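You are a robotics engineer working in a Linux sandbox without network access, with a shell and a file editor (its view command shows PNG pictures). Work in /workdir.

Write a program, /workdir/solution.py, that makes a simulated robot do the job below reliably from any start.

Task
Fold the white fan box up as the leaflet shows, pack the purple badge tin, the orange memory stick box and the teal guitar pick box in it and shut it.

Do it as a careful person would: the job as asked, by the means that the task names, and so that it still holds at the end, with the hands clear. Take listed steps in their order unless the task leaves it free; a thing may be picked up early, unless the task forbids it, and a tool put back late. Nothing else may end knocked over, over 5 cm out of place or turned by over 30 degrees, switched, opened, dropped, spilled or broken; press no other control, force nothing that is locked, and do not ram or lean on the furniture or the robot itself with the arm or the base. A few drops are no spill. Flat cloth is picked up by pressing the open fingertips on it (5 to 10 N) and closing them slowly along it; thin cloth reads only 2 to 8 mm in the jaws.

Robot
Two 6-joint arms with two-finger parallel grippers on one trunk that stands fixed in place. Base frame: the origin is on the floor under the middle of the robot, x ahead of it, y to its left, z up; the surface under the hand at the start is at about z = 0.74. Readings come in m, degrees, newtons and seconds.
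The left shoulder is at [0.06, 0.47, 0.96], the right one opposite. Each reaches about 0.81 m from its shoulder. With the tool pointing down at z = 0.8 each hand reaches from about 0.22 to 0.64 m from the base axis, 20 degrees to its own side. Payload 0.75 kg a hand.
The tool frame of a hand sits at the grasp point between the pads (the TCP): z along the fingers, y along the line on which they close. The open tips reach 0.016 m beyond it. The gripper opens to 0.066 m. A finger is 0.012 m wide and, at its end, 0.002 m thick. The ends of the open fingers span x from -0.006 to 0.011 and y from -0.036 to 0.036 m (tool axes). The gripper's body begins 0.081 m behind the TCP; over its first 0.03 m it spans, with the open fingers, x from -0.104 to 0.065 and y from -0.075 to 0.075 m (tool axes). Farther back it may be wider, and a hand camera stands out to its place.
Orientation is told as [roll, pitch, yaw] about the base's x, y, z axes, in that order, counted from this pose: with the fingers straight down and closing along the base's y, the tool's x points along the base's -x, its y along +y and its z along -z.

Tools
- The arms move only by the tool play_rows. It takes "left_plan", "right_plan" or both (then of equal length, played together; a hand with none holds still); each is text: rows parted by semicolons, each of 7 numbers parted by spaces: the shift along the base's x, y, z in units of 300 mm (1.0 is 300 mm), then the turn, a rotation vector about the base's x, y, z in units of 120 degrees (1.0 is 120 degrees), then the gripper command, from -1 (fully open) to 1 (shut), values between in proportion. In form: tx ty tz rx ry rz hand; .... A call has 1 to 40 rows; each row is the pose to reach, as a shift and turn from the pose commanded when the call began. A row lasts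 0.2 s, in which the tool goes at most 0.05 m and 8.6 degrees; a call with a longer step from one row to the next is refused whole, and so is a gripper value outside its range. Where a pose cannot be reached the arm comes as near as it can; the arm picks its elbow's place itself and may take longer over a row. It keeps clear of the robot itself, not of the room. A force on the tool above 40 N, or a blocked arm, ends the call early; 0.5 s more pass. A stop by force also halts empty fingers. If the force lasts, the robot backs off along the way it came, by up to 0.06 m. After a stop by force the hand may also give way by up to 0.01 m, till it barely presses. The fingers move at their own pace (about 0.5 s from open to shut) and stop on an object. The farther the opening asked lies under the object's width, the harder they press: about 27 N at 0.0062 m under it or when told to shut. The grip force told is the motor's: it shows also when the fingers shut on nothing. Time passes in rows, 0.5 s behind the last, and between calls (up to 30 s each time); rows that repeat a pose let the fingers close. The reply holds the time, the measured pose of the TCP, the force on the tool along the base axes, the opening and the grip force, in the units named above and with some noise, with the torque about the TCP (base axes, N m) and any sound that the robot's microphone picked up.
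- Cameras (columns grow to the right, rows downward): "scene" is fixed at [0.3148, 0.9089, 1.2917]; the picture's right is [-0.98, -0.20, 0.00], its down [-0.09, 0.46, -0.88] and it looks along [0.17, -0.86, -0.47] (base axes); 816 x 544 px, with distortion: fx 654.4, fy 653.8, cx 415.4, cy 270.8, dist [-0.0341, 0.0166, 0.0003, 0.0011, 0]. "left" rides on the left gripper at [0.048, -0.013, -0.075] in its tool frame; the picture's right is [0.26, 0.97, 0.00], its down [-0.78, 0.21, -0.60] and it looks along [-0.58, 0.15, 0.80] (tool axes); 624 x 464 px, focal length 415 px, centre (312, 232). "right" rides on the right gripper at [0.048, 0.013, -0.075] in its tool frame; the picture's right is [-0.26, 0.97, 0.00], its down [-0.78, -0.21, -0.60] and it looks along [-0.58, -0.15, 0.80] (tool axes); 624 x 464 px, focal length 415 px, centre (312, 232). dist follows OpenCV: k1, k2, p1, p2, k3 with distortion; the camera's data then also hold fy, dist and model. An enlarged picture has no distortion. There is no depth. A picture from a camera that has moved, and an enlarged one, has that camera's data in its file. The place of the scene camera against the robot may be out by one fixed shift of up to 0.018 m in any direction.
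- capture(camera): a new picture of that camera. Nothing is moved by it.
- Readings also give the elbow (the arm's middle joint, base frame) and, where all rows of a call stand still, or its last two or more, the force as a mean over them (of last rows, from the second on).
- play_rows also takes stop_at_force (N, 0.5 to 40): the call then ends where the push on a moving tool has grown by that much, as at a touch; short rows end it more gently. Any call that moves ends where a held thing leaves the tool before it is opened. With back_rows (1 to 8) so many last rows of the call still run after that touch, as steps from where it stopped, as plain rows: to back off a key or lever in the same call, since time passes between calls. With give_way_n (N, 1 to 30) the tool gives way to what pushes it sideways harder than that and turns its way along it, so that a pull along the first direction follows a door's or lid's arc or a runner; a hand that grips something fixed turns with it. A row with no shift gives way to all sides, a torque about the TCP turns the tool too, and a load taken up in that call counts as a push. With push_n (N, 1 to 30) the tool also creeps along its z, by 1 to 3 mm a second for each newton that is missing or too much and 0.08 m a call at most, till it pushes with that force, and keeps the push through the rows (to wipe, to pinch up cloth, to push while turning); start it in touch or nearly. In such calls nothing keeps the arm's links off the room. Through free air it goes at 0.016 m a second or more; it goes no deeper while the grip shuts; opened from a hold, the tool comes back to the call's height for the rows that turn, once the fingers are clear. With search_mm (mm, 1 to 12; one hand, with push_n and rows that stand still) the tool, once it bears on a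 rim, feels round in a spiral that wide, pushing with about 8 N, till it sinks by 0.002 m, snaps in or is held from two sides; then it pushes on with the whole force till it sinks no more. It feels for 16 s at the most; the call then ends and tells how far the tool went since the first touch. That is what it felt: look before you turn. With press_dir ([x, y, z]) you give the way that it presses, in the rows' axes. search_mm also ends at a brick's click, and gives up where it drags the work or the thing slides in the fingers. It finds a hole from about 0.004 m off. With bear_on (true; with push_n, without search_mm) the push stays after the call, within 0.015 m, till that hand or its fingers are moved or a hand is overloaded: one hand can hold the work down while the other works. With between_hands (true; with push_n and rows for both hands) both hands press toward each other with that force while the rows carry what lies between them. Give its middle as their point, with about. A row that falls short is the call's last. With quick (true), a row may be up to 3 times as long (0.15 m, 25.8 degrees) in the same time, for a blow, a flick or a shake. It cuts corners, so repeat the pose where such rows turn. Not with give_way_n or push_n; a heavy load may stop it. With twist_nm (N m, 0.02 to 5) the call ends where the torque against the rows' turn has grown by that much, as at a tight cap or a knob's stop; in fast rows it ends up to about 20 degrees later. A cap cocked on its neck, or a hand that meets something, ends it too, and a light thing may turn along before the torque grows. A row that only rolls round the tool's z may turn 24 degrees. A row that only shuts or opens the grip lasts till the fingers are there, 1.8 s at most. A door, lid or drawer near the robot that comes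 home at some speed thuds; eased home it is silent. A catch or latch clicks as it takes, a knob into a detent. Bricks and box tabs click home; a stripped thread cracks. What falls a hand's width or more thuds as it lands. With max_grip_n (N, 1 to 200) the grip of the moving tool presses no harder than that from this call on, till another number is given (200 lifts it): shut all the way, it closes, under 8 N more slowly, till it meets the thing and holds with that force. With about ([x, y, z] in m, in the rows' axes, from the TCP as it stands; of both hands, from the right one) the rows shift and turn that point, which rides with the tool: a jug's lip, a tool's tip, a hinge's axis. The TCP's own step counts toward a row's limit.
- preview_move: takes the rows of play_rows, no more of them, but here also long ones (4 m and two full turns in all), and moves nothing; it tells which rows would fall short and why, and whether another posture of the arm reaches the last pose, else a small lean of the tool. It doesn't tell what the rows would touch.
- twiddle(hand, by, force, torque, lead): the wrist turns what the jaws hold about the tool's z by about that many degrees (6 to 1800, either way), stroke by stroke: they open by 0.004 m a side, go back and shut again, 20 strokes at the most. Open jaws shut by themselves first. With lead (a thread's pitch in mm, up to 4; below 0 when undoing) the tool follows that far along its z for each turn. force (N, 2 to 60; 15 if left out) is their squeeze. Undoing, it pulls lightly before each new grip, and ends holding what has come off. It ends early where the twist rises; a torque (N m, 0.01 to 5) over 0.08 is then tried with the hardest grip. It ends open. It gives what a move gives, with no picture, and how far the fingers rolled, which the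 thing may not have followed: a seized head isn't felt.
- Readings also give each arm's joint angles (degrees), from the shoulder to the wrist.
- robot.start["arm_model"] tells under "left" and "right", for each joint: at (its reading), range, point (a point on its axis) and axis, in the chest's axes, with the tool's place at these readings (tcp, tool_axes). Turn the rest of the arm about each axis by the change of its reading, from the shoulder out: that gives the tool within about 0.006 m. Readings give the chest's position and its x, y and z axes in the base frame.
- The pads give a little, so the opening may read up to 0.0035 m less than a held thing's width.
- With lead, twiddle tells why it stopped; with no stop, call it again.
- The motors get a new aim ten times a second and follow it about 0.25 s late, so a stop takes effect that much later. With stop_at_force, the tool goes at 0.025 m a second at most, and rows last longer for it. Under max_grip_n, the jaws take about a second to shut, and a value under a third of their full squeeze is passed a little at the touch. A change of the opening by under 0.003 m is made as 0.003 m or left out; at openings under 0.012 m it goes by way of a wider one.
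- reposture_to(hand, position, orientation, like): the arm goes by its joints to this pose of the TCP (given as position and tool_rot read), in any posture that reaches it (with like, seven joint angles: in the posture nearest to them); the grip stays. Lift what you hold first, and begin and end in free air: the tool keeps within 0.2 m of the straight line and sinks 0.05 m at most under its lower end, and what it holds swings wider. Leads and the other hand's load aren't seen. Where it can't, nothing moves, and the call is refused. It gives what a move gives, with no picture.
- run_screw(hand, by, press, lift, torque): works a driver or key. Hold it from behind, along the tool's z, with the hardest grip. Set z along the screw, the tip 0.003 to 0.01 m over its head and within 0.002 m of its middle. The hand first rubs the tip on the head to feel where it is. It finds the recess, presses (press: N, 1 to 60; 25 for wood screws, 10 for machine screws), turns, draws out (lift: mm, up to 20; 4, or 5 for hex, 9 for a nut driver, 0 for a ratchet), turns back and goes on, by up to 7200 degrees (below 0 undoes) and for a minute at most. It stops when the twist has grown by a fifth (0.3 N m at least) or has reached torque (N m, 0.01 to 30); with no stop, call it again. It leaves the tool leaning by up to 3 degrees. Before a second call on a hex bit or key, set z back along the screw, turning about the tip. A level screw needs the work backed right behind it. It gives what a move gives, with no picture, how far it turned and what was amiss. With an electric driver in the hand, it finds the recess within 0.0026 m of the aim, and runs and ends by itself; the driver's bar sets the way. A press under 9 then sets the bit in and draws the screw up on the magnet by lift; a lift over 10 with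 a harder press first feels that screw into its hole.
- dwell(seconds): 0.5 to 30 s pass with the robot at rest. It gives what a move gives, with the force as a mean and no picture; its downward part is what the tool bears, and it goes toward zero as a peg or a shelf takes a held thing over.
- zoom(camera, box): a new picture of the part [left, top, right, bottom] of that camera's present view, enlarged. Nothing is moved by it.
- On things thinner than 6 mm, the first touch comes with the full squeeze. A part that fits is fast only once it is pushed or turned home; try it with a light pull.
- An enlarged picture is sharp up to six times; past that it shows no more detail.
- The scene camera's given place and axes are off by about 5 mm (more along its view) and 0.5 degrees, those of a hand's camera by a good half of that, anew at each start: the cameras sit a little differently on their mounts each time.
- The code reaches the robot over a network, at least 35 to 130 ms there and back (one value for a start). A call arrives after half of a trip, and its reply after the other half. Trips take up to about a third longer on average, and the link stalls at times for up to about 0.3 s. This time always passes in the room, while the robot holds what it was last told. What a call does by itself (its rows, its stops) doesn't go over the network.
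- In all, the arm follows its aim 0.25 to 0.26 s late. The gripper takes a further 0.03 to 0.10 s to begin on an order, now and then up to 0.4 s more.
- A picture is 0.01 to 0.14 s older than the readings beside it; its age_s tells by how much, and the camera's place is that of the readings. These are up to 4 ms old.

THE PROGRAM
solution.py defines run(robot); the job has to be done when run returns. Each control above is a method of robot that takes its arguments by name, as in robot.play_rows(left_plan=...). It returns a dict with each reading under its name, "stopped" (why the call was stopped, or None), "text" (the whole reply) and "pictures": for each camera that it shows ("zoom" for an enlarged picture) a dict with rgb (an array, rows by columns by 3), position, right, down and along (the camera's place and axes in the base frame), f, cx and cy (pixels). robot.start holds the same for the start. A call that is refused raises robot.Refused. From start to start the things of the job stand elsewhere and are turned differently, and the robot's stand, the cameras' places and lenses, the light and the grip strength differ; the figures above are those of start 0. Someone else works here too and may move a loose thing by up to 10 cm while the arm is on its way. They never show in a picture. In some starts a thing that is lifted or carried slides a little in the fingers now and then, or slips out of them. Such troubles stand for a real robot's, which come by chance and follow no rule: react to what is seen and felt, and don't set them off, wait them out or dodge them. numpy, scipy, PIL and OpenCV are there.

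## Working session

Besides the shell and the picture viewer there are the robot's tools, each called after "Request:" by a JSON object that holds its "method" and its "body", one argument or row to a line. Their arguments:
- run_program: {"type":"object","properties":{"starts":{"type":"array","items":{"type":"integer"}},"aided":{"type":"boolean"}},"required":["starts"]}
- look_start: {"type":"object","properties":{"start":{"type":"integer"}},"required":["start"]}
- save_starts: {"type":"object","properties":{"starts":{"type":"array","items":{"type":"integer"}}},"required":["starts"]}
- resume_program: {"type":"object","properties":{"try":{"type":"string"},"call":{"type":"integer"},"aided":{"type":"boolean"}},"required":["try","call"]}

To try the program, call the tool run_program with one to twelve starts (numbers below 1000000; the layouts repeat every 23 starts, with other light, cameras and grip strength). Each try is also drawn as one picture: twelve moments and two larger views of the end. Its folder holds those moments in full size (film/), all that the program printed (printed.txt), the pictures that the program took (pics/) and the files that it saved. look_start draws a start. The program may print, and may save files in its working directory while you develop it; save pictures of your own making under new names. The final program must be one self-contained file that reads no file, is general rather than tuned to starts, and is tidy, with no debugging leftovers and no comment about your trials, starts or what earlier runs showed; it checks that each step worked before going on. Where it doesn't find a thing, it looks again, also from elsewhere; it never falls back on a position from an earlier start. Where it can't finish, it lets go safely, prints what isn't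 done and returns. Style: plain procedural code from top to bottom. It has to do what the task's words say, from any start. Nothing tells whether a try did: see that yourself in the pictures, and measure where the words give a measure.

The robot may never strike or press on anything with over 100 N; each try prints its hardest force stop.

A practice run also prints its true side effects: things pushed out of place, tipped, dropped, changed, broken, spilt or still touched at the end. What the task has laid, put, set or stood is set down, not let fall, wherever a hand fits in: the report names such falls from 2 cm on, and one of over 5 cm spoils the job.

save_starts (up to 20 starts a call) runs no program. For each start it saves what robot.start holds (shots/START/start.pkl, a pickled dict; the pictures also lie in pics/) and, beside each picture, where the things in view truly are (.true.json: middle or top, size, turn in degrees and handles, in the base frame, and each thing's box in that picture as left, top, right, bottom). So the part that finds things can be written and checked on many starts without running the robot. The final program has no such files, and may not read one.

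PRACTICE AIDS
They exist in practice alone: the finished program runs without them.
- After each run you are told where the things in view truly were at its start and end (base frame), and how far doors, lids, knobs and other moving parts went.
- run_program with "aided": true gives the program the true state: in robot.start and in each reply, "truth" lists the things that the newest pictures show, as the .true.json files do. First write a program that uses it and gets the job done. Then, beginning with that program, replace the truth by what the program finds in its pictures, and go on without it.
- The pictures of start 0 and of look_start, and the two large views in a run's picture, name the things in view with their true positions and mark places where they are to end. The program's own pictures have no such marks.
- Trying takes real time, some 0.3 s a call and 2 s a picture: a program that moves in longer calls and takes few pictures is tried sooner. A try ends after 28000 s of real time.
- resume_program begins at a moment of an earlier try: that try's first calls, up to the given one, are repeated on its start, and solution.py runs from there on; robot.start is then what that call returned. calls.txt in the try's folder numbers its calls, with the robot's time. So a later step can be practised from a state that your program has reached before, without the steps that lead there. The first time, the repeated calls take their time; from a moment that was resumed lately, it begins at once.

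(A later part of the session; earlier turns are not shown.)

```bash
cd /workdir; wc -l src/*.py; cat src/f_job.py
```

```text
  407 src/a_arm.py
  396 src/b_card.py
  189 src/c_cal.py
  486 src/d_fold.py
  211 src/e_goods.py
  274 src/f_job.py
   84 src/z_dev.py
 2047 total
# ---------------------------------------------------------------- the job

FOR_SIDES, FOR_FRONT, FOR_WINGS, FOR_LID = (.41, .343, -110), (.40, .39, 170), (.35, .365, -110), (.385, .185, -18)
TO_TABS = (.40, .38, -150), (.40, .37, -110), (.395, .225, -90)


def angle(*names):
    return sum(BOX['angles'][name] for name in names)


def do(step, *args, **options):
    """Do a step; if the box turns out to lie elsewhere, find it and begin the step again."""
    for _ in range(4):
        try:
            result = step(*args, **options)
            BOX['confirmed'] = False
            return result
        except Moved:
            print('MOVED')  # DEV
            before = BOX['pose']
            survey(*BOX.get('last survey', ()))
            BOX['confirmed'] = apart(before, BOX['pose'])[0] < .008
    raise Stuck('the box keeps moving')


def lay_out():
    """Bring the flat blank to where its sides are folded. While it is turned, the wing that is pushed stays well on the table."""
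    def to_turn():
        return (FOR_SIDES[2] - heading(BOX['pose'][:, 0]) + 180) % 360 - 180
    height = .0025
    for _ in range(24):
        before = to_turn()
        turn = np.clip(before, -45, 45) * (abs(before) > 4)
        spot = place(*FOR_SIDES)[:3, 3] + BOX['pose'][:3, 3] - nudged(turn)[:3, 3]
        spot[0] = max(spot[0], .33 - BOX['pose'][0, :2] @ [np.sign(turn) * .135, .18])
        if np.linalg.norm(spot - BOX['pose'][:3, 3]) > (.025 if turn else .012):
            drag('left', spot)
            survey()
        elif turn:
            free = do(nudge, 'left', turn, height)
            survey()
            height += .0009 if not free else -.0007 if (before - to_turn()) / turn < .4 else 0
        else:
            return
        say('brought %.1f' % (height * 1000))  # DEV
    raise Stuck('the flat box does not move')


def bring(station, within=.014):
    """Carry the box to where the next folds are made."""
    goal = place(*station)
    for _ in range(6):
        distance, turn = apart(BOX['pose'], goal)
        if distance < within and turn < 350 * within:
            return
        if ARM['right']['push'].any() or lowest('right', ARM['right']['q']) < .05:
            let_go('right')
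            park('right')
        do(carry, 'left', between(BOX['pose'], goal, min(1, 100 / max(turn, 1))))
        survey()
        say('brought')  # DEV
    raise Stuck('the box does not move')


def keep_hold():
    """See that the right hand holds the lid down on the table."""
    if ARM['right'].get('lost') or not ARM['right']['push'].any() or force('right')[2] < 6:
        let_go('right')
        hold('right', 0, .255, 35, 90)


def stand_up(name, enough, least, along=0.0):
    """Pinch a side wall or a wing again and again, until it stays upright."""
    u = EDGES[name][1] / 2000
    for _ in range(9):
        before = angle(name)
        if before > enough:
            break
        do(pinch, 'left', name, 165 if along == 0 else 170, along, 42 if before > 50 and along == 0 else 38)
        survey([(name, before - 5, min(before + 55, 105))], u, along)
    if angle(name) < least:
        raise Stuck('a side wall or a wing does not stay up')


def raise_sides():
    lay_out()
    for name in ('sideL', 'sideR'):
        stand_up(name, 83, 77)


def fold_ears():
    bring(FOR_FRONT)
    survey([(name, -25, 15) for name in PANELS if 'ear' in name])
    do(calibrate_right)
    for name in ('back_earL', 'back_earR', 'front_earL', 'front_earR'):
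        for _ in range(3):
            if angle(name) > 74:
                break
            keep_hold()
            do(fold_ear, 'left', name, 165)
            survey([(name, angle(name) - 5, 100)], *np.sign(PANELS[name][3][0]) * .04)
        if angle(name) < 68:
            raise Stuck('an ear does not stay in')


def crease_front():
    """Bend the three creases of the front wall beforehand, so that it rolls over where it should."""
    for _ in range(5):
        if angle('top', 'inner') > 42:
            break
        keep_hold()
        do(pinch, 'left', 'inner', 88)
        survey([('inner', angle('inner') - 5, 70)], v=-.1)
        BOX['angles'].update(top=.22 * angle('top', 'inner'), inner=.78 * angle('top', 'inner'))
    keep_hold()
    do(bend_strip, 'left')
    BOX['angles']['inner'] = 45
    survey([('top', 10, 50)], v=-.1)
    for _ in range(5):
        if angle('front') > 33:
            break
        keep_hold()
        do(pinch, 'left', 'front', 76)
        survey([('front', angle('front') - 5, 60)], v=-.08)


def fold_front():
    """Roll the front wall over the ears and press its tabs home. It springs open again if they have not caught."""
    for _ in range(4):
        bring(FOR_FRONT, .025)
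        keep_hold()
        seated = False
        if do(roll_front):
            let_go('right')
            park('right')
            haul([place(*station) for station in TO_TABS])
            seated = seat_tabs()
            park('right')
            haul([place(*FOR_WINGS)])
        unclamp()
        if seated:
            BOX['angles'].update(front=90, top=87, inner=93)
            survey()
            return
        BOX['angles'].update(dict.fromkeys(HELD_BY_FRONT, 85), top=37, inner=70)
        survey([('front', 42, 62)])
    raise Stuck('the front wall does not stay rolled')


def pack(name):
    """The left hand sets a good in the box. If it cannot take it from straight above, it is first brought nearer."""
    T = None
    for _ in range(10):
        T = find_good(name, T)
        if is_packed(name, T):
            return
        bring(FOR_WINGS)
        plan = plan_packing(name, T)
        h, G, goal = ('left', *plan) if plan else plan_relay(name, T, free_spot())
        taken = take(h, name, T, G)
        if taken is None:
            continue
        go_over(h, BOX['pose'] @ goal if plan else goal)
        try:
            if plan:
                refresh(h, .3)
                goal = BOX['pose'] @ goal
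            set_down(h, goal)
            T = goal @ inv(G)
        except Moved:
            go_over(h, taken)
            set_down(h, taken)
            survey()
    raise Stuck('the %s does not get into the box' % name)


def fold_wings():
    make_way('left')
    bring(FOR_WINGS)
    for name in ('wingL', 'wingR'):
        stand_up(name, 87, 80, .18)


def fold_tuck():
    bring(FOR_LID)
    for _ in range(7):
        before = angle('tuck')
        if before > 56:
            break
        do(pinch, 'left', 'tuck', 85 if before < 38 else 104, most=30 if before < 38 else 34)
        survey([('tuck', before - 5, 80)], v=.2)
    if angle('tuck') < 45:
        raise Stuck('the tuck does not stay bent')


def raise_lid():
    do(lift_lid)
    views = survey([('back', angle('back'), angle('back'))], v=.1)
    likeliest(views, [dict(back=b, lid=l) for b in range(9, 40, 3) for l in range(2, 27, 3)])


def is_shut():
    """Look at the lid: it lies on the box, or it has sprung up again."""
    park('right')
    lying = [dict(back=b, lid=l, tuck=180 - l) for b in (89, 85) for l in range(90, 74, -3)]
    sprung = [dict(back=b, lid=l, tuck=t) for b in range(41, 60, 3) for l in range(32, 51, 3) for t in (15, 40, 65)]
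    likeliest(survey([('back', 89, 89)]), lying + sprung)
    return angle('back', 'lid') > 150


def shut():
    for _ in range(3):
        make_way('right')
        shift = do(steady)
        if angle('back', 'lid') < 10:
            raise_lid()
        STATE['shift'] = shift; save('sL')  # DEV
        shut_lid(shift)
        if is_shut():
            press_lid()
            if is_shut() and angle('back', 'lid') > 173:
                return
            break
    raise Stuck('the lid is not shut')


def get_ready():
    for h in HANDS:
        resync(h)
        park(h)
    for _ in range(3):
        find_blank()
        with suppress(Moved):
            calibrate('left', (-.08, .12))
            park('left')
            calibrate_scene()
            return
    raise Stuck('the box is not seen clearly')


def pack_goods():
    for name in GOODS:
        pack(name)


def stand_clear():
    """Let go of everything and take both hands out of the way."""
    for h in HANDS:
        with suppress(Stuck, STATE['robot'].Refused):
            move(h, [aim(h)] * 3, min(opening(h) + .012, OPEN))
            move(h, [lifted(aim(h), .05)])
        with suppress(Stuck, STATE['robot'].Refused):
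            park(h)


STEPS = [get_ready, raise_sides, fold_ears, crease_front, fold_front, pack_goods, fold_wings, fold_tuck, shut]


def job(robot, first=0):
    for i, step in enumerate(STEPS):
        if i < first:  # DEV
            continue  # DEV
        try:
            step()
            say('== ' + step.__name__); save('t%d' % (i + 1))  # DEV
        except (Stuck, Moved, robot.Refused) as why:
            print('Stopped: %s. Not done: %s.' % (why, ', '.join(s.__name__.replace('_', ' ') for s in STEPS[i:])))
            import traceback, sys; traceback.print_exc(file=sys.stdout); save('tX')  # DEV
            break
    else:
        print('The box is folded, packed and shut.')
    stand_clear()
```

```bash
cd /workdir; cat src/a_arm.py
```

```text
import re
from contextlib import suppress

import numpy as np
import cv2
from scipy.optimize import least_squares
from scipy.spatial.transform import Rotation

UP = np.array([0.0, 0.0, 1.0])
DOWN = np.diag([-1.0, 1.0, -1.0])
HANDS = ('left', 'right')
TABLE = 0.74
OPEN = 0.066
TIP = 0.016
JOINTS = [0, 1, 3, 4, 5, 6]
SOFTNESS = np.array([.9, .26, .25, 1.0, .9, 4.0])  # degrees that each joint gives under 1 N m
FELT_SOFTNESS = np.array([.65, .28, .21, .73, .25, 2.3])  # the same, under 1 N m of the force reading
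STATE = {}
ARM = {h: {} for h in HANDS}


class Stuck(Exception):
    """A step could not be done."""


class Moved(Exception):
    """A thing is not where it was last seen."""


# ---------------------------------------------------------------- poses

def sin(deg):
    return np.sin(np.radians(deg))


def cos(deg):
    return np.cos(np.radians(deg))


def unit(v):
    return np.asarray(v, float) / np.linalg.norm(v)


def exp(w):
    return cv2.Rodrigues(np.asarray(w, float))[0]


def log(R):
    return Rotation.from_matrix(R).as_rotvec()


def rot(axis, deg):
    return exp(unit(axis) * np.radians(deg))


def pose(p=(0, 0, 0), R=np.eye(3)):
    T = np.eye(4)
    T[:3, :3], T[:3, 3] = R, p
    return T


def inv(T):
    return pose(-T[:3, :3].T @ T[:3, 3], T[:3, :3].T)


def apply(T, X):
    return np.asarray(X, float) @ T[:3, :3].T + T[:3, 3]


def turn_about(point, axis, deg):
    R = rot(axis, deg)
    return pose(np.asarray(point, float) - R @ point, R)


def between(A, B, t):
    return pose(A[:3, 3] + (B[:3, 3] - A[:3, 3]) * t, exp(log(B[:3, :3] @ A[:3, :3].T) * t) @ A[:3, :3])


def apart(A, B):
    """Distance and angle in degrees between two poses."""
    return np.linalg.norm(A[:3, 3] - B[:3, 3]), np.degrees(np.linalg.norm(log(A[:3, :3] @ B[:3, :3].T)))


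def axes(z, y):
    """Tool orientation with the fingers along z, closing along y."""
    z = unit(z)
    y = unit(np.asarray(y, float) - z * np.dot(y, z))
    return np.column_stack([np.cross(y, z), y, z])


# ---------------------------------------------------------------- arms

def chain(h, q):
    """Tool pose, Jacobian and joint places for joint angles q."""
    m = ARM[h]
    T, turns, points = m['chest'], [], []
    for axis, point, angle in zip(m['axis'], m['point'], q - m['at']):
        turns.append(T[:3, :3] @ axis)
        points.append(T[:3, :3] @ point + T[:3, 3])
        R = exp(axis * np.radians(angle))
        T = T @ pose(point - R @ point, R)
    T = T @ m['tool']
    turns, points = np.array(turns), np.array(points)
    return T, np.vstack([np.cross(turns, T[:3, 3] - points).T, turns.T]), points


def fk(h, q):
    return chain(h, q)[0]


def ik(h, T, q):
    """Joint angles near q for tool pose T, or None."""
    q = np.array(q, float)
    for _ in range(40):
        F, J, _ = chain(h, q)
        e = np.r_[T[:3, 3] - F[:3, 3], cv2.Rodrigues(T[:3, :3] @ F[:3, :3].T)[0].ravel()]
        if np.abs(e).max() < 2e-5:
            return q
        d = np.degrees(np.linalg.solve(J.T @ J + 1e-6 * np.eye(6), J.T @ e))
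        q += d * min(1, 25 / np.abs(d).max())
    return None


def joint_room(h, q):
    """Degrees left to the nearest joint limit or singular posture; below 0 if q is not usable."""
    if q is None:
        return -99.0
    low, high = ARM[h]['range'].T
    return min((q - low - 6).min(), (high - 6 - q).min(), q[2] - 22, 158 - q[2], abs(q[4]) - 8)


def postures(h, T):
    """The usable elbow-up joint angles for tool pose T."""
    found = []
    wrist = T[:3, 3] - .2 * T[:3, 2] - shoulder(h)
    if not .12 < np.linalg.norm(wrist) < .59:
        return found
    waist = heading(wrist) * ARM[h]['axis'][0][2]
    for roll in (-90, 90):
        q = ik(h, T, [waist, 25, 90, 0, 60, roll])
        if q is not None:
            break
    if q is not None:
        for flip in (q, q * [1, 1, 1, 1, -1, 1] + [0, 0, 0, 180, 0, 180]):
            flip = (flip + 180) % 360 - 180
            if joint_room(h, flip) > 0:
                found.append(flip)
    return found


def weight_torque(h, q):
    T, J, points = chain(h, q)
    masses = ((1, .8, (points[1] + points[2]) / 2), (2, .6, (points[2] + points[4]) / 2), (4, .9, points[4] + .08 * T[:3, 2]),
              (5, .1, points[4] + .09 * T[:3, 2] - .07 * T[:3, 0]))
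    return np.array([sum(np.cross(c - points[j], -9.81 * m * UP) @ J[3:, j] for k, m, c in masses if k >= j) for j in range(6)])


def servo_error(h, q):
    """Per joint, in degrees: how far it sags under the arm's weight, and how far friction makes it trail."""
    g = weight_torque(h, q)
    return g * [0, -.11, -.11, .3, -.15, -4], np.array([.18, .27 + .07 * abs(g[1]), .38, .18, .22, .15])


def read_pose(h):
    r = STATE['reply']
    return pose(r[h + '_position'], Rotation.from_euler('xyz', r[h + '_tool_rot'], degrees=True).as_matrix() @ DOWN)


def read_joints(h):
    q = np.array(STATE['reply'][h + '_joint angles'])[JOINTS]
    fine = ik(h, read_pose(h), q)
    return q if fine is None or np.abs(fine - q).max() > .5 else fine


def joints(h):
    return read_joints(h) + ARM[h]['offset']


def tool(h):
    return fk(h, joints(h))


def aim(h):
    return fk(h, ARM[h]['q'])


def force(h):
    return np.array(STATE['reply'].get(h + '_mean force', STATE['reply'][h + '_ft_force']))


def opening(h):
    return STATE['reply'][h + '_finger_gap']


def felt_command(h):
    """The command under which the arm would be where it is and bear the load that it feels."""
    q, reply = read_joints(h), STATE['reply']
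    torques = chain(h, q)[1].T @ np.r_[reply[h + '_ft_force'], reply[h + '_wrist_torque']]
    return fk(h, q + servo_error(h, q)[0] - FELT_SOFTNESS * torques)


def set_up(robot):
    start = robot.start
    STATE.update(robot=robot, reply=start, scene=start['pictures']['scene'])
    for h in HANDS:
        m = start['arm_model'][h]
        ARM[h].update({k: np.array(m[k], float)[JOINTS] for k in ('at', 'range', 'point', 'axis')})
        ARM[h].update(chest=pose(start['chest position'], np.array(start['chest axes']).T), offset=np.zeros(6), gap=OPEN,
                      tool=pose(m['tcp'], exp(log(np.array(m['tool_axes']).T))), push=np.zeros(3), load=[])
        ARM[h]['axis'] /= np.linalg.norm(ARM[h]['axis'], axis=1)[:, None]
        ARM[h]['q'] = read_joints(h)
        ARM[h]['sent'] = felt_command(h)


def send(plans, **options):
    """Play rows given as commanded poses and openings. False if the call ended early."""
    rows = {}
    for h, plan in plans.items():
        last = ARM[h]['sent']
        rows[h + '_plan'] = ';'.join(' '.join('%.6f' % x for x in np.r_[
            (T[:3, 3] - last[:3, 3]) / .3, np.degrees(log(T[:3, :3] @ last[:3, :3].T)) / 120,
            np.clip(1 - 2 * gap / OPEN, -1, 1)]) for T, gap in plan)
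    reply = STATE['reply'] = STATE['robot'].play_rows(**rows, **options)
    ended = bool(reply['stopped']) or 'out of reach' in reply['text']
    for h, plan in plans.items():
        ARM[h]['sent'], ARM[h]['gap'] = plan[-1]
    for h in HANDS:
        # A stop makes the robot drop the commands of both hands; so does an overload, which shows only in the lost push.
        sent, felt, here = ARM[h]['sent'], felt_command(h), read_pose(h)
        slack = apart(felt, sent)[0] > .018 and apart(felt, here)[0] < .5 * apart(sent, here)[0] and ARM[h]['push'].any()
        if reply['stopped'] or (ended and h in plans) or slack:
            if not ended: print('SILENT', h, (1000 * (felt_command(h) - ARM[h]['sent'])[:3, 3]).round())  # DEV
            ARM[h].update(sent=felt, q=joints(h), push=np.zeros(3), lost=True)
    CALLS.append((ncall(), {h: (ARM[h]['sent'], read_pose(h), force(h)) for h in HANDS}, reply['text'], list(plans), options))  # DEV
    for l in reply['text'].split('\n'):  # DEV
        if not l.startswith(('stopped', 'left', 'right', 'chest', 'time', 'stops so')):  # DEV
            print('TEXT', l[:150])  # DEV
    if ended:  # DEV
        print('ENDED', str(reply['stopped'])[:STATE.get('verb', 70)])  # DEV
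    return not ended


def play(plans, push=(0, 0, 0), despite='held thing left', **options):
    """Take the hands through lists of (true joint angles, opening), making up for sag and friction. With push the
    commands lie so far beyond that the fingertips press with that force on what they touch. After the kind of stop
    named in despite, such as that for card which springs off the fingers, the plan is taken up again, four times at most."""
    count = max(len(p) for p in plans.values())
    commands = {h: [(ARM[h]['sent'], ARM[h]['gap'])] * count for h in HANDS}
    for h, plan in plans.items():
        press = np.array(push.get(h, (0, 0, 0)) if isinstance(push, dict) else push, float)
        before, way = (ARM[h]['q'], ARM[h].get('way', 0)) if ARM[h]['push'].any() else (joints(h), np.zeros(6))
        commands[h] = []
        for i, (q, gap) in enumerate(plan + plan[-1:] * (count - len(plan))):
            if np.abs(q - before).max() > 1e-3:
                way = np.clip((q - before) / .06, -1, 1)
            sag, friction = servo_error(h, q)
            T, J, _ = chain(h, q)
            load = ARM[h]['push'] + (press - ARM[h]['push']) * min((i + 1) / min(count, 3), 1)
            give = SOFTNESS * (J.T @ np.r_[load, np.cross(T[:3, 2] * TIP, load)])
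            commands[h].append((fk(h, q - ARM[h]['offset'] + sag + way * friction + give), gap))
            before = q
        ARM[h].update(q=before, way=way, push=press)
    goal = {h: {k: ARM[h][k] for k in ('q', 'push')} for h in HANDS}
    at, moving, carry_on = 0, list(plans), 4
    while at < count:
        rows, steps = {h: [] for h in moving}, []
        for i in range(at, count):
            last = {h: rows[h][-1][0] if rows[h] else ARM[h]['sent'] for h in moving}
            n = max(int(max(np.divide(apart(last[h], commands[h][i][0]), (.05, 8.6))) / .97) + 1 for h in moving)
            if len(steps) + n > 40:
                break
            steps += [i] * n
            for h in moving:
                rows[h] += [(between(last[h], commands[h][i][0], (k + 1) / n), commands[h][i][1]) for k in range(n)]
        if send(rows, **options):
            at = steps[-1] + 1
        elif carry_on and re.search(despite, STATE['reply']['stopped'] or ''):
            row = re.search(r'row (\d+)', STATE['reply']['stopped'])
            at, carry_on = steps[min(max(int(row[1]) - 2, 0), len(steps) - 1)] if row else steps[-1], carry_on - 1
            moving = [h for h in HANDS if h in plans or goal[h]['push'].any()]
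        else:
            return False
    for h in moving:
        ARM[h].update(goal[h])
    return True


def line(h, poses, gap=None, step=.03, turn=6.5, start=None):
    """A plan along straight lines through these tool poses."""
    q = ARM[h]['q'] if start is None else start
    A, plan = fk(h, q), []
    for B in poses:
        n = int(max(np.divide(apart(A, B), (step, turn))) + .999) or 1
        for i in range(n):
            q = ik(h, between(A, B, (i + 1) / n), q)
            if joint_room(h, q) < -4:
                raise Stuck('the %s arm does not reach' % h)
            plan.append((q, ARM[h]['gap'] if gap is None else gap))
        A = B
    return plan


def swing(h, goal, gap=None, start=None):
    """A plan straight through joint space."""
    q = ARM[h]['q'] if start is None else start
    way = [fk(h, q + (goal - q) * t) for t in np.linspace(0, 1, 9)]
    n = int(8 * max(max(np.divide(apart(A, B), (.04, 8))) for A, B in zip(way, way[1:]))) + 1
    return [(q + (goal - q) * (i + 1) / n, ARM[h]['gap'] if gap is None else gap) for i in range(n)]


def move(h, poses, gap=None, step=.03, turn=6.5, **options):
    return play({h: line(h, poses, gap, step, turn)}, **options)


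def grip(h, gap, **options):
    return send({h: [(ARM[h]['sent'], gap)]}, **options)


def settle(h, tolerance=.0007, tries=3):
    """Nudge the command until the hand is where it is meant to be."""
    for _ in range(tries):
        off = ARM[h]['q'] - joints(h)
        if np.linalg.norm(apply(aim(h), TIP * UP) - apply(tool(h), TIP * UP)) < tolerance and np.abs(off).max() < .6:
            return
        sag, friction = servo_error(h, ARM[h]['q'])
        rest = read_joints(h) + sag
        lead = ik(h, ARM[h]['sent'], rest) - rest
        way = np.sign(off) * (np.abs(off) > .04)
        lead = np.where(way == 0, lead, way * np.maximum(way * lead, .85 * friction) + off)
        send({h: [(fk(h, rest + lead), ARM[h]['gap'])]})


def resync(h):
    """Make the commanded pose known again by giving it outright, in free air."""
    T = felt_command(h)
    turn = Rotation.from_matrix(T[:3, :3] @ DOWN).as_euler('xyz', degrees=True)
    STATE['reply'] = STATE['robot'].reposture_to(hand=h, position=T[:3, 3].tolist(), orientation=turn.tolist(),
                                                 like=STATE['reply'][h + '_joint angles'])
    ARM[h].update(sent=T, q=joints(h), lost=False)


def shoulder(h):
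    return apply(ARM[h]['chest'], ARM[h]['point'][1])


def heading(v):
    return np.degrees(np.arctan2(v[1], v[0]))


def lifted(T, height):
    return pose(height * UP) @ T


def lowest(h, q):
    """Height of the hand's lowest part over the table."""
    return np.vstack(arm_bodies(h, q, ARM[h]['gap'])[:6])[:, 2].min() - TABLE


def room_along(h, q, poses):
    """The least joint room on the way through these poses, less something for wide swings of the wrist."""
    try:
        way = np.array([q] + [p for p, _ in line(h, poses, step=.04, turn=10, start=q)])
    except Stuck:
        return -99.0
    return min(min(joint_room(h, p) for p in way), 25) - max(np.abs(np.diff(way, axis=0)).max(initial=0) - 20, 0)


def choose(h, options):
    """Of several lists of poses, the one that the arm follows best: its index and first joint angles."""
    rated = [(room_along(h, q, poses[1:]), -np.abs(q - ARM[h]['q']).max(), i, q)
             for i, poses in enumerate(options) for q in postures(h, poses[0])]
    if not rated or max(r[0] for r in rated) < -3:
        raise Stuck('the %s arm does not reach' % h)
    STATE['room'] = max(rated, key=lambda r: r[0] + r[1] / 30)[0]  # DEV
    return max(rated, key=lambda r: r[0] + r[1] / 30)[2:]


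def way_over(h, goal, clear):
    """Joint angles above the hand and above the goal, between which the hand stays this high over the table."""
    for extra in (0, .04, .08, .12, .16, .2):
        ends = [ik(h, lifted(fk(h, q), max(clear + extra - lowest(h, q), 0)), q) for q in (ARM[h]['q'], goal)]
        if ends[0] is not None and ends[1] is not None and min(
                lowest(h, ends[0] + (ends[1] - ends[0]) * t) for t in np.linspace(0, 1, 12)) > clear - .015:
            return ends
    raise Stuck('the %s arm finds no way' % h)


def travel(h, goal, gap=None, clear=.1):
    """Go to these joint angles over the top of the work, and check that the hand has arrived."""
    clear = max(clear, model_points(SAMPLES, BOX['angles'])[:, 2].max() + .025)
    for higher in (0, .02, .05):
        here, there = way_over(h, goal, clear + higher)
        plan = line(h, [fk(h, here)], step=.04) + swing(h, there, gap, here)
        if ARM[h].get('lost'):
            if not play({h: plan}):
                continue
            resync(h)
            plan = []
        arrived = play({h: plan + line(h, [fk(h, goal)], gap, start=there)})
        LOG.append((h, ARM[h]['q'], joints(h), ARM[h]['way']))  # DEV
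        if arrived and apart(tool(h), aim(h))[0] < .013:
            return
        print('NOT THERE', h, '%.0f' % (1000 * apart(tool(h), aim(h))[0]))  # DEV
        ARM[h]['lost'] = True
    raise Stuck('the %s arm is blocked' % h)
```

```bash
cd /workdir; cat src/b_card.py
```

```text
# ---------------------------------------------------------------- the box as a model
# Box frame: origin on the table under the middle of the floor panel, u to the box's right,
# v towards the lid, z up. Outlines are those of the flat blank, in mm.
THICK = 0.003


def make_panels():
    """name: (parent, hinge point, hinge axis, outline, indices of the outline's creased sides)"""
    def both(points):
        return points + [(-u, v) for u, v in points[::-1]]
    panels = {
        'floor': (None, (0, 0), (1, 0), both([(86.5, -69), (86.5, 69)]), (0, 1, 2, 3)),
        'front': ('floor', (0, -69), (-1, 0), both([(86.9, -114), (86.9, -69)]), (1, 3)),
        'top': ('front', (0, -114), (-1, 0), both([(83.9, -121), (83.9, -114)]), (1, 3)),
        'inner': ('top', (0, -121), (-1, 0), both([(81, -164.3), (83.9, -121)]), (1,)),
        'back': ('floor', (0, 69), (1, 0), both([(86.9, 69), (86.9, 114.2)]), (1, 3)),
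        'lid': ('back', (0, 114.2), (1, 0), both([(82.8, 114.2), (82.8, 242.3)]), (0, 1, 2, 3)),
        'tuck': ('lid', (0, 242.3), (1, 0), both([(77.4, 242.3), (65.7, 278.7)]), (3,))}
    side = [(86.5, -66.4), (131.7, -66.4), (131.7, 66.4), (86.5, 66.4)]
    front_ear = [(89.5, -124.6), (119.8, -124.6), (129.8, -104.2), (129.8, -65.8), (89.5, -65.8)]
    back_ear = [(89.5, 118.1), (119.8, 118.1), (129.8, 98), (129.8, 65.8), (89.5, 65.8)]
    tab = [(30, -164.3), (32, -167.3), (63, -167.3), (65, -164.3)]
    wing = [(82.8, 119.9), (91.8, 122.4), (103.8, 133.2), (119.2, 159.7), (119.2, 221), (82.8, 235.1)]
    for name, s in (('L', -1), ('R', 1)):
        panels['side' + name] = ('floor', (s * 86.5, 0), (0, -s), [(s * u, v) for u, v in side], (0, 2, 3))
        panels['front_ear' + name] = ('side' + name, (0, -65.8), (-1, 0), [(s * u, v) for u, v in front_ear], (3,))
        panels['back_ear' + name] = ('side' + name, (0, 65.8), (1, 0), [(s * u, v) for u, v in back_ear], (3,))
        panels['wing' + name] = ('lid', (s * 82.3, 0), (0, -s), [(s * u, v) for u, v in wing], (5,))
        panels['tab' + name] = ('inner', (0, -164.3), (-1, 0), [(s * u, v) for u, v in tab], (3,))
    return panels


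PANELS = make_panels()


def panel_poses(angles):
    """Pose of every panel (flat coordinates to box frame) for these crease angles."""
    out = {}
    for name, (parent, point, axis, _, _) in PANELS.items():
        p = np.r_[np.array(point) / 1000, THICK / 2]
        R = rot(np.r_[axis, 0], angles.get(name, 0.0))
        out[name] = (out[parent] if parent else np.eye(4)) @ pose(p - R @ p, R)
    return out


def prism(outline):
    """Half-spaces (n, c) with n.x <= c of a panel: its cut sides, then its upper and lower face."""
    a = np.array(outline, float) / 1000
    e = np.roll(a, -1, 0) - a
    n = np.column_stack([e[:, 1], -e[:, 0]]) / np.linalg.norm(e, axis=1)[:, None]
    n *= np.sign(((a - a.mean(0)) * n).sum(1))[:, None]
    return (np.vstack([np.column_stack([n, 0 * n[:, 0]]), UP, -UP]), np.r_[(n * a).sum(1), THICK, 0.0])


def cast(eye, rays, normals, offsets):
    """Where rays enter a convex body: distance (inf for a miss) and index of the face."""
    along = rays @ normals.T
    with np.errstate(divide='ignore', invalid='ignore'):
        t = (offsets - normals @ eye) / along
    enter = np.where(along < 0, t, -np.inf)
    near, far = enter.max(1), np.where(along > 0, t, np.inf).min(1)
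    return np.where((near < far) & (near > 0), near, np.inf), enter.argmax(1)


def finger_points(gap, s):
    """Corners of one finger in the tool frame; s is the side it is on."""
    rings = ((.016, .0065, 0, .002), (-.034, .025, .004, .024), (-.049, .030, .006, .028), (-.085, .022, .007, .028))
    return np.array([(x * w + .0025 - .002 * s, s * (gap / 2 + y), z) for z, w, y0, y1 in rings for x in (-1, 1) for y in (y0, y1)])


def camera_pose(pic):
    return pose(pic['position'], exp(log(np.column_stack([pic['right'], pic['down'], pic['along']]))))


def project(pic, C, X):
    """Pixels and depths of points X for a camera at pose C."""
    q = (X - C[:3, 3]) @ C[:3, :3]
    z = np.maximum(q[:, 2], 1e-4)
    return np.column_stack([q[:, 0] / z * pic['f'] + pic['cx'], q[:, 1] / z * pic['f'] + pic['cy']]), q[:, 2]


def pixel_rays(pic, C, px):
    return np.column_stack([(px[:, 0] - pic['cx']) / pic['f'], (px[:, 1] - pic['cy']) / pic['f'], np.ones(len(px))]) @ C[:3, :3].T


def edge_samples(spacing=.004):
    """Points along the panels' rims on both faces: panel, point, direction, side index, face height."""
    out = []
    for i, (_, _, _, outline, _) in enumerate(PANELS.values()):
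        a = np.array(outline, float) / 1000
        for k in range(len(a)):
            e = a[(k + 1) % len(a)] - a[k]
            n = max(1, int(np.linalg.norm(e) / spacing))
            for t in (np.arange(n) + .5) / n:
                out += [np.r_[i, a[k] + e * t, z, e / np.linalg.norm(e), 0, k] for z in (0, THICK)]
    return np.array(out)


def what_is_seen(poses, eye, rays):
    """For each ray the depth, the panel hit (-1: none) and whether it is hit on a cut side."""
    depth, panel, cut = np.full(len(rays), np.inf), np.full(len(rays), -1), np.zeros(len(rays), bool)
    for i, (name, (_, _, _, outline, creases)) in enumerate(PANELS.items()):
        T = poses[name]
        t, face = cast(T[:3, :3].T @ (eye - T[:3, 3]), rays @ T[:3, :3], *prism(outline))
        nearer = t < depth
        depth[nearer], panel[nearer] = t[nearer], i
        cut[nearer] = ((face < len(outline)) & ~np.isin(face, creases))[nearer]
    return depth, panel, cut


def visible_edges(pic, C, angles, samples):
    """The model's rim points that show as card against a cut edge (kind 0) or against the table (kind 1)."""
    poses = panel_poses(angles)
    T = np.array(list(poses.values()))[samples[:, 0].astype(int)]
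    X = np.einsum('nij,nj->ni', T[:, :3, :3], samples[:, 1:4]) + T[:, :3, 3]
    px, z = project(pic, C, X)
    tangent = project(pic, C, X + 1e-4 * np.einsum('nij,nj->ni', T[:, :3, :3], samples[:, 4:7]))[0] - px
    normal = tangent[:, ::-1] * [1, -1] / (np.linalg.norm(tangent, axis=1)[:, None] + 1e-12)
    h, w = pic['rgb'].shape[:2]
    keep = (z > .02) & (px[:, 0] > 3) & (px[:, 0] < w - 4) & (px[:, 1] > 3) & (px[:, 1] < h - 4)
    samples, X, px, z, normal = samples[keep], X[keep], px[keep], z[keep], normal[keep]
    da, pa, ca = what_is_seen(poses, C[:3, 3], pixel_rays(pic, C, px + 1.3 * normal))
    db, pb, cb = what_is_seen(poses, C[:3, 3], pixel_rays(pic, C, px - 1.3 * normal))
    white_a, white_b = (pa >= 0) & ~ca, (pb >= 0) & ~cb
    own = ((pa == samples[:, 0]) | (pb == samples[:, 0])) & (np.minimum(da, db) > z - .004)
    edge = what_is_seen(poses, C[:3, 3], pixel_rays(pic, C, px))[0] > z - .0012
    keep = own & edge & (white_a != white_b)
    normal[white_a] *= -1
    kind = np.where(ca | cb, 0, 1)
    return samples[keep], normal[keep], kind[keep]


def channels(pic):
    """Log brightness, greenness and brownness of a picture, kept with it."""
    if 'channels' not in pic:
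        rgb = cv2.GaussianBlur(pic['rgb'].astype(np.float32), (0, 0), .7)
        pic['channels'] = np.log(rgb.mean(2) + 25), *(np.log(rgb + 12) @ np.float32(w) for w in ([-.5, 1, -.5], [1, 0, -1]))
    return pic['channels']


def profiles(image, px, normal, reach):
    s = np.arange(-reach, reach + .01, .5)
    at = (px[:, None] + s[None, :, None] * normal[:, None]).astype(np.float32)
    return cv2.remap(image, at[..., 0], at[..., 1], cv2.INTER_LINEAR, borderMode=cv2.BORDER_REPLICATE), s


def edge_response(pic, px, normal, kind, reach):
    """How much each place along the normals looks like the expected edge (0 to about 1)."""
    (l, s), (g, _), (b, _), (hidden, _) = (profiles(image, px, normal, reach + 2) for image in (*channels(pic), pic['hidden']))
    dark, greener, browner = l[:, :-8] - l[:, 8:], g[:, 8:] - g[:, :-8], b[:, 8:] - b[:, :-8]
    l_step, g_step, b_step = (c[:, 5:-3] - c[:, 3:-5] for c in (l, g, b))
    fine = np.where(kind[:, None] == 0, np.maximum(-l_step, 1.5 * b_step), 2.5 * g_step - .5 * l_step)
    strength = np.where(kind[:, None] == 0, np.maximum(dark / .7, (browner - .05) / .25), np.maximum(greener / .13, (dark - .5) / .7))
    strength = np.clip(strength, 0, 1) * (hidden[:, 4:-4] < .01) * np.clip((.125 - g[:, :-8]) / .06, 0, 1)
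    return strength, fine, s[4:-4]


def find_edges(pic, px, normal, kind, reach):
    """Offset along each normal of the best edge nearby, and its strength."""
    strength, fine, s = edge_response(pic, px, normal, kind, reach)
    peak = np.zeros(fine.shape, bool)
    peak[:, 1:-1] = (fine[:, 1:-1] >= fine[:, :-2]) & (fine[:, 1:-1] > fine[:, 2:])
    score = strength * peak * np.exp(-.5 * (s / (.8 * reach)) ** 2) * np.sqrt(np.clip(fine / .3, 0, 1))
    k = np.clip(score.argmax(1), 1, len(s) - 2)
    i = np.arange(len(k))
    a, b, c = fine[i, k - 1], fine[i, k], fine[i, k + 1]
    return s[k] + .25 * np.clip((a - c) / np.minimum(a - 2 * b + c, -1e-6), -1, 1), strength[i, k] * (score[i, k] > .05)


def model_points(samples, angles):
    T = np.array(list(panel_poses(angles).values()))[samples[:, 0].astype(int)]
    return np.einsum('nij,nj->ni', T[:, :3, :3], samples[:, 1:4]) + T[:, :3, 3]


# ---------------------------------------------------------------- fitting the model to pictures

BOX = {'pose': None, 'angles': dict.fromkeys(PANELS, 0.0)}
SAMPLES = edge_samples()
SLACK = np.array([.0007] * 3 + [.0025] * 3)  # how far a single picture's camera may be from where it is reckoned
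SEEN = {'scene': np.zeros(6), 'left': np.zeros(6), 'right': np.zeros(6)}


def shifted(x):
    return pose(x[:3], exp(x[3:]))


def hide_body(mask, pic, C, points):
    """Mark the convex hull of these points, as far as it lies ahead of the camera."""
    local = apply(inv(C), points)
    ahead, behind = local[local[:, 2] > .01], local[local[:, 2] <= .01]
    if len(ahead) and len(behind):
        t = (ahead[:, None, 2] - .01) / (ahead[:, None, 2] - behind[None, :, 2])
        ahead = np.vstack([ahead, (ahead[:, None] + t[..., None] * (behind[None] - ahead[:, None])).reshape(-1, 3)])
    if len(ahead) > 2:
        cv2.fillConvexPoly(mask, cv2.convexHull(project(pic, np.eye(4), ahead)[0].astype(np.int32)), 1)


def corners(x, y, z):
    return np.array([(a, b, c) for a in x for b in y for c in z], float)


def arm_bodies(h, q, gap):
    """The arm as clouds of points whose hulls cover it: two fingers, then the rest."""
    T, _, points = chain(h, q)
    hand = [finger_points(gap, -1), finger_points(gap, 1), corners((-.03, .03), (-.075, .075), (-.11, -.081)),
            corners((.03, .067), (-.027, .027), (-.105, -.07)), corners((-.106, 0), (-.025, .025), (-.15, -.1)),
            corners((-.035, .035), (-.03, .03), (-.22, -.1))]
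    cube = corners(*[(-.03, .03)] * 3)
    return [apply(T, b) for b in hand] + [np.vstack([points[a] + cube, points[b] + cube]) for a, b in ((4, 2), (2, 0))]


def view_pose(view, offset=None, mount=None):
    """Where the camera of a picture truly was."""
    cam = view['camera']
    mount = SEEN[cam] if mount is None else mount
    if cam == 'scene':
        return camera_pose(view) @ shifted(mount)
    return fk(cam, view['q'] + (ARM[cam]['offset'] if offset is None else offset)) @ view['mount'] @ shifted(mount)


def as_view(pic, cam):
    """A picture with what is needed to place it, and with the robot's own parts marked."""
    view = dict(pic, camera=cam, trim=np.eye(4), slack=1)
    if cam != 'scene':
        view['q'] = read_joints(cam)
        view['mount'] = inv(fk(cam, view['q'])) @ camera_pose(pic)
    C, mask = view_pose(view), np.zeros(pic['rgb'].shape[:2], np.uint8)
    for h in HANDS:
        for body in arm_bodies(h, joints(h), opening(h))[:2 if h == cam else None] + [apply(tool(h), p) for p in ARM[h]['load']]:
            hide_body(mask, view, C, body)
    black = (cv2.GaussianBlur(pic['rgb'].max(2), (0, 0), 1) < 70).astype(np.uint8)
    black = cv2.morphologyEx(black, cv2.MORPH_OPEN, np.ones((17, 17), np.uint8)) & cv2.dilate(mask, np.ones((61, 61), np.uint8))
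    view['hidden'] = cv2.dilate(mask | black, np.ones((13, 13), np.uint8)).astype(np.float32)
    keep_view(view)  # DEV
    return view


def look(cam):
    return as_view(STATE['robot'].capture(camera=cam)['pictures'][cam], cam)


def look_from_afar(centre, radius):
    """An enlarged picture of the scene camera around a point."""
    pic = STATE['scene']
    (at,), (depth,) = project(pic, camera_pose(pic) @ shifted(SEEN['scene']), np.array([centre]))
    size = np.array(pic['rgb'].shape[1::-1])
    half = np.minimum(np.array([1, size[1] / size[0]]) * max(radius / depth * pic['f'], size[0] / 12), size / 2)
    at = np.clip(at, half, size - half)
    box = [int(x) for x in np.r_[at - half, at + half]]
    return as_view(STATE['robot'].zoom(camera='scene', box=box)['pictures']['zoom'], 'scene')


def borne_by(creases):
    """Which of the rim points move with these creases."""
    moving = set(creases)
    for name, (parent, *_) in PANELS.items():
        if parent in moving:
            moving.add(name)
    return np.array([name in moving for name in PANELS])[SAMPLES[:, 0].astype(int)]


def fit(views, spread, reaches, leave_out=()):
    """Fit the box to the edges in these pictures. spread names what may change, and by about how much:
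    'box' (6 numbers), creases (degrees), a camera's mount or an arm's joint offsets. Returns the share of
    the expected edge points that was found, and how many were expected."""
    blocks, sigma = {}, []
    for key, s in list(spread.items()) + [(i, SLACK * view['slack']) for i, view in enumerate(views)]:
        s = np.atleast_1d(s)
        blocks[key] = np.arange(len(sigma), len(sigma) + len(s))
        sigma += list(s)
    sigma = np.array(sigma, float)
    x = np.zeros(len(sigma))

    def part(x, key, size=6):
        return x[blocks[key]] if key in blocks else np.zeros(size)

    def angles_of(x):
        return {name: BOX['angles'].get(name, 0.0) + part(x, name, 1)[0] for name in PANELS}

    def eye(x, i):
        cam = views[i]['camera']
        offset = None if cam == 'scene' else ARM[cam]['offset'] + part(x, cam + ' joints')
        C = view_pose(views[i], offset, SEEN[cam] + part(x, cam))
        return inv(BOX['pose'] @ shifted(part(x, 'box'))) @ C @ views[i]['trim'] @ shifted(part(x, i))

    creases = [k for k in blocks if k in PANELS]
    for reach in reaches:
        H, g = np.eye(len(x)), -x / sigma
        found = wanted = 0
        angles = angles_of(x)
        for i, view in enumerate(views):
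            C = eye(x, i)
            samples, normal, kind = visible_edges(view, C, angles, SAMPLES[~borne_by(leave_out)])
            X = model_points(samples, angles)
            px, depth = project(view, C, X)
            free = view['hidden'][px[:, 1].astype(int), px[:, 0].astype(int)] == 0
            if free.sum() < 3:
                continue
            samples, normal, kind, X, px, depth = (a[free] for a in (samples, normal, kind, X, px, depth))
            per_mm = view['f'] / depth / 1000
            span = np.clip(reach * np.median(per_mm), 2.5, 130)
            d, strength = find_edges(view, px, normal, kind, np.round(span))
            wanted += len(samples)
            found += ((strength > .4) & (np.abs(d) < np.maximum(1.5, per_mm))).sum()
            J = np.zeros((len(d), len(x)))
            for key in [k for k in ('box', view['camera'], view['camera'] + ' joints', i) if k in blocks] + creases:
                for j in blocks[key]:
                    y = x.copy()
                    y[j] += sigma[j] * 1e-3
                    moved = project(view, C, model_points(samples, angles_of(y))) if key in PANELS else project(view, eye(y, i), X)
                    J[:, j] = ((moved[0] - px) * normal).sum(1) * 1e3
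            weight = (strength > .4) / (1 + (4 * d / span) ** 2) / (span / 2) ** 2
            H += J.T @ (J * weight[:, None])
            g += J.T @ (weight * d)
        x += sigma * np.linalg.solve(H, g)
    BOX['angles'] = angles_of(x)
    BOX['pose'] = BOX['pose'] @ shifted(part(x, 'box'))
    for cam in SEEN:
        SEEN[cam] = SEEN[cam] + part(x, cam)
    for h in HANDS:
        ARM[h]['offset'] = ARM[h]['offset'] + part(x, h + ' joints')
        ARM[h]['q'] = ARM[h]['q'] + part(x, h + ' joints')
    for i, view in enumerate(views):
        view['trim'] = view['trim'] @ shifted(part(x, i))
    return found / max(wanted, 1), wanted


def agreement(views, angles, samples):
    """How well the pictures bear out the edges of these rim points: each one found counts for, each one missed against."""
    total = 0.0
    for view in views:
        C = inv(BOX['pose']) @ view_pose(view) @ view['trim']
        seen, normal, kind = visible_edges(view, C, angles, samples)
        px, depth = project(view, C, model_points(seen, angles))
        free = view['hidden'][px[:, 1].astype(int), px[:, 0].astype(int)] == 0
        if free.any():
            reach = np.round(max(.002 * view['f'] / np.median(depth), 2.5))
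            d, strength = find_edges(view, px[free], normal[free], kind[free], reach)
            total += (np.minimum(strength / .6, 1) * (1 - .5 * (d / reach) ** 2) - .25).sum()
    return total


def sweep(views, name, low, high):
    """Set a crease to the angle between low and high that fits the pictures best. Returns how well it fits."""
    angles = np.arange(low, high + 1, 2.5)
    scores = [agreement(views, {**BOX['angles'], name: a}, SAMPLES[borne_by([name])]) for a in angles]
    BOX['angles'][name] = angles[np.argmax(scores)]
    return max(scores)


def likeliest(views, options):
    """Set the creases to those of several sets of angles that fit the pictures best."""
    scores = [agreement(views, {**BOX['angles'], **angles}, SAMPLES[borne_by(angles)]) for angles in options]
    BOX['angles'].update(options[np.argmax(scores)])
    compare('  lk %.0f first %.0f' % (max(scores), scores[0]), options[0])  # DEV


def card_likeness(view):
    """Per pixel, from -1 to 1 and with a border of 0: how much it looks like card that lies, like card that stands
    (which may be in deep shade) and like the table."""
    rgb = cv2.blur(np.log(view['rgb'].astype(np.float32) + 12), (3, 3))
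    green = np.clip((rgb @ np.float32([-.5, 1, -.5]) - .04) / .04, 0, 1)
    shade = np.median(rgb[..., 1][(green > .5) & (view['hidden'] == 0)]) - rgb[..., 1]
    plain = np.ptp(rgb, axis=2) < .36
    card = (1 - green) * plain * (rgb[..., 1] > np.log(70)) * np.where(shade < .1, 1, .75)
    maps = 2 * card - 1, np.maximum(2 * card - 1, np.clip(6 * (shade - .35), -1, .4)), .5 * green - card
    return np.pad(maps * (view['hidden'] == 0), ((0, 0), (1, 1), (1, 1)))


def surface(eye):
    """Points that a camera at eye sees of the model and of the table around it, and which of the three looks each should have."""
    grid = np.mgrid[-.26:.26:.013, -.28:.4:.013, :1].transpose(1, 2, 3, 0)[:, :, 0]
    rays, poses = grid.reshape(-1, 3) - eye, panel_poses(BOX['angles'])
    depth, panel, _ = what_is_seen(poses, eye, rays)
    covered = panel >= 0
    keep = cv2.dilate(covered.reshape(grid.shape[:2]).astype(np.uint8), np.ones((5, 5), np.uint8)).ravel() > 0
    stands = np.array([abs(T[2, 2]) < .8 for T in poses.values()])
    return (eye + rays * np.where(covered, depth, 1)[:, None])[keep], np.where(covered, stands[panel], 2)[keep]


def search(view, reach, turn):
    """Move the model, by up to this far and this many degrees, to where it best covers white card with green table around."""
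    looks = card_likeness(view)
    for reach, step, turn, turn_step in ((reach, .012, turn, 5), (.021, .003, min(turn, 6), 1.5)):
        C = inv(BOX['pose']) @ view_pose(view)
        steps = np.arange(-reach, reach + step / 2, step)
        shifts = np.array([(x, y, 0) for x in steps for y in steps])
        best = -np.inf, None
        for yaw in np.arange(-turn, turn + .1, turn_step):
            points, which = surface(rot(UP, -yaw) @ C[:3, 3])
            px = project(view, C, (shifts[:, None] + points @ rot(UP, yaw).T).reshape(-1, 3))[0]
            px = np.clip(px + 1.5, 0, np.array(looks.shape[:0:-1]) - 1).astype(int).reshape(len(shifts), -1, 2)
            score = looks[which, px[..., 1], px[..., 0]].mean(1)
            if score.max() > best[0]:
                best = score.max(), pose(shifts[score.argmax()], rot(UP, yaw))
        BOX['pose'] = BOX['pose'] @ best[1]
```

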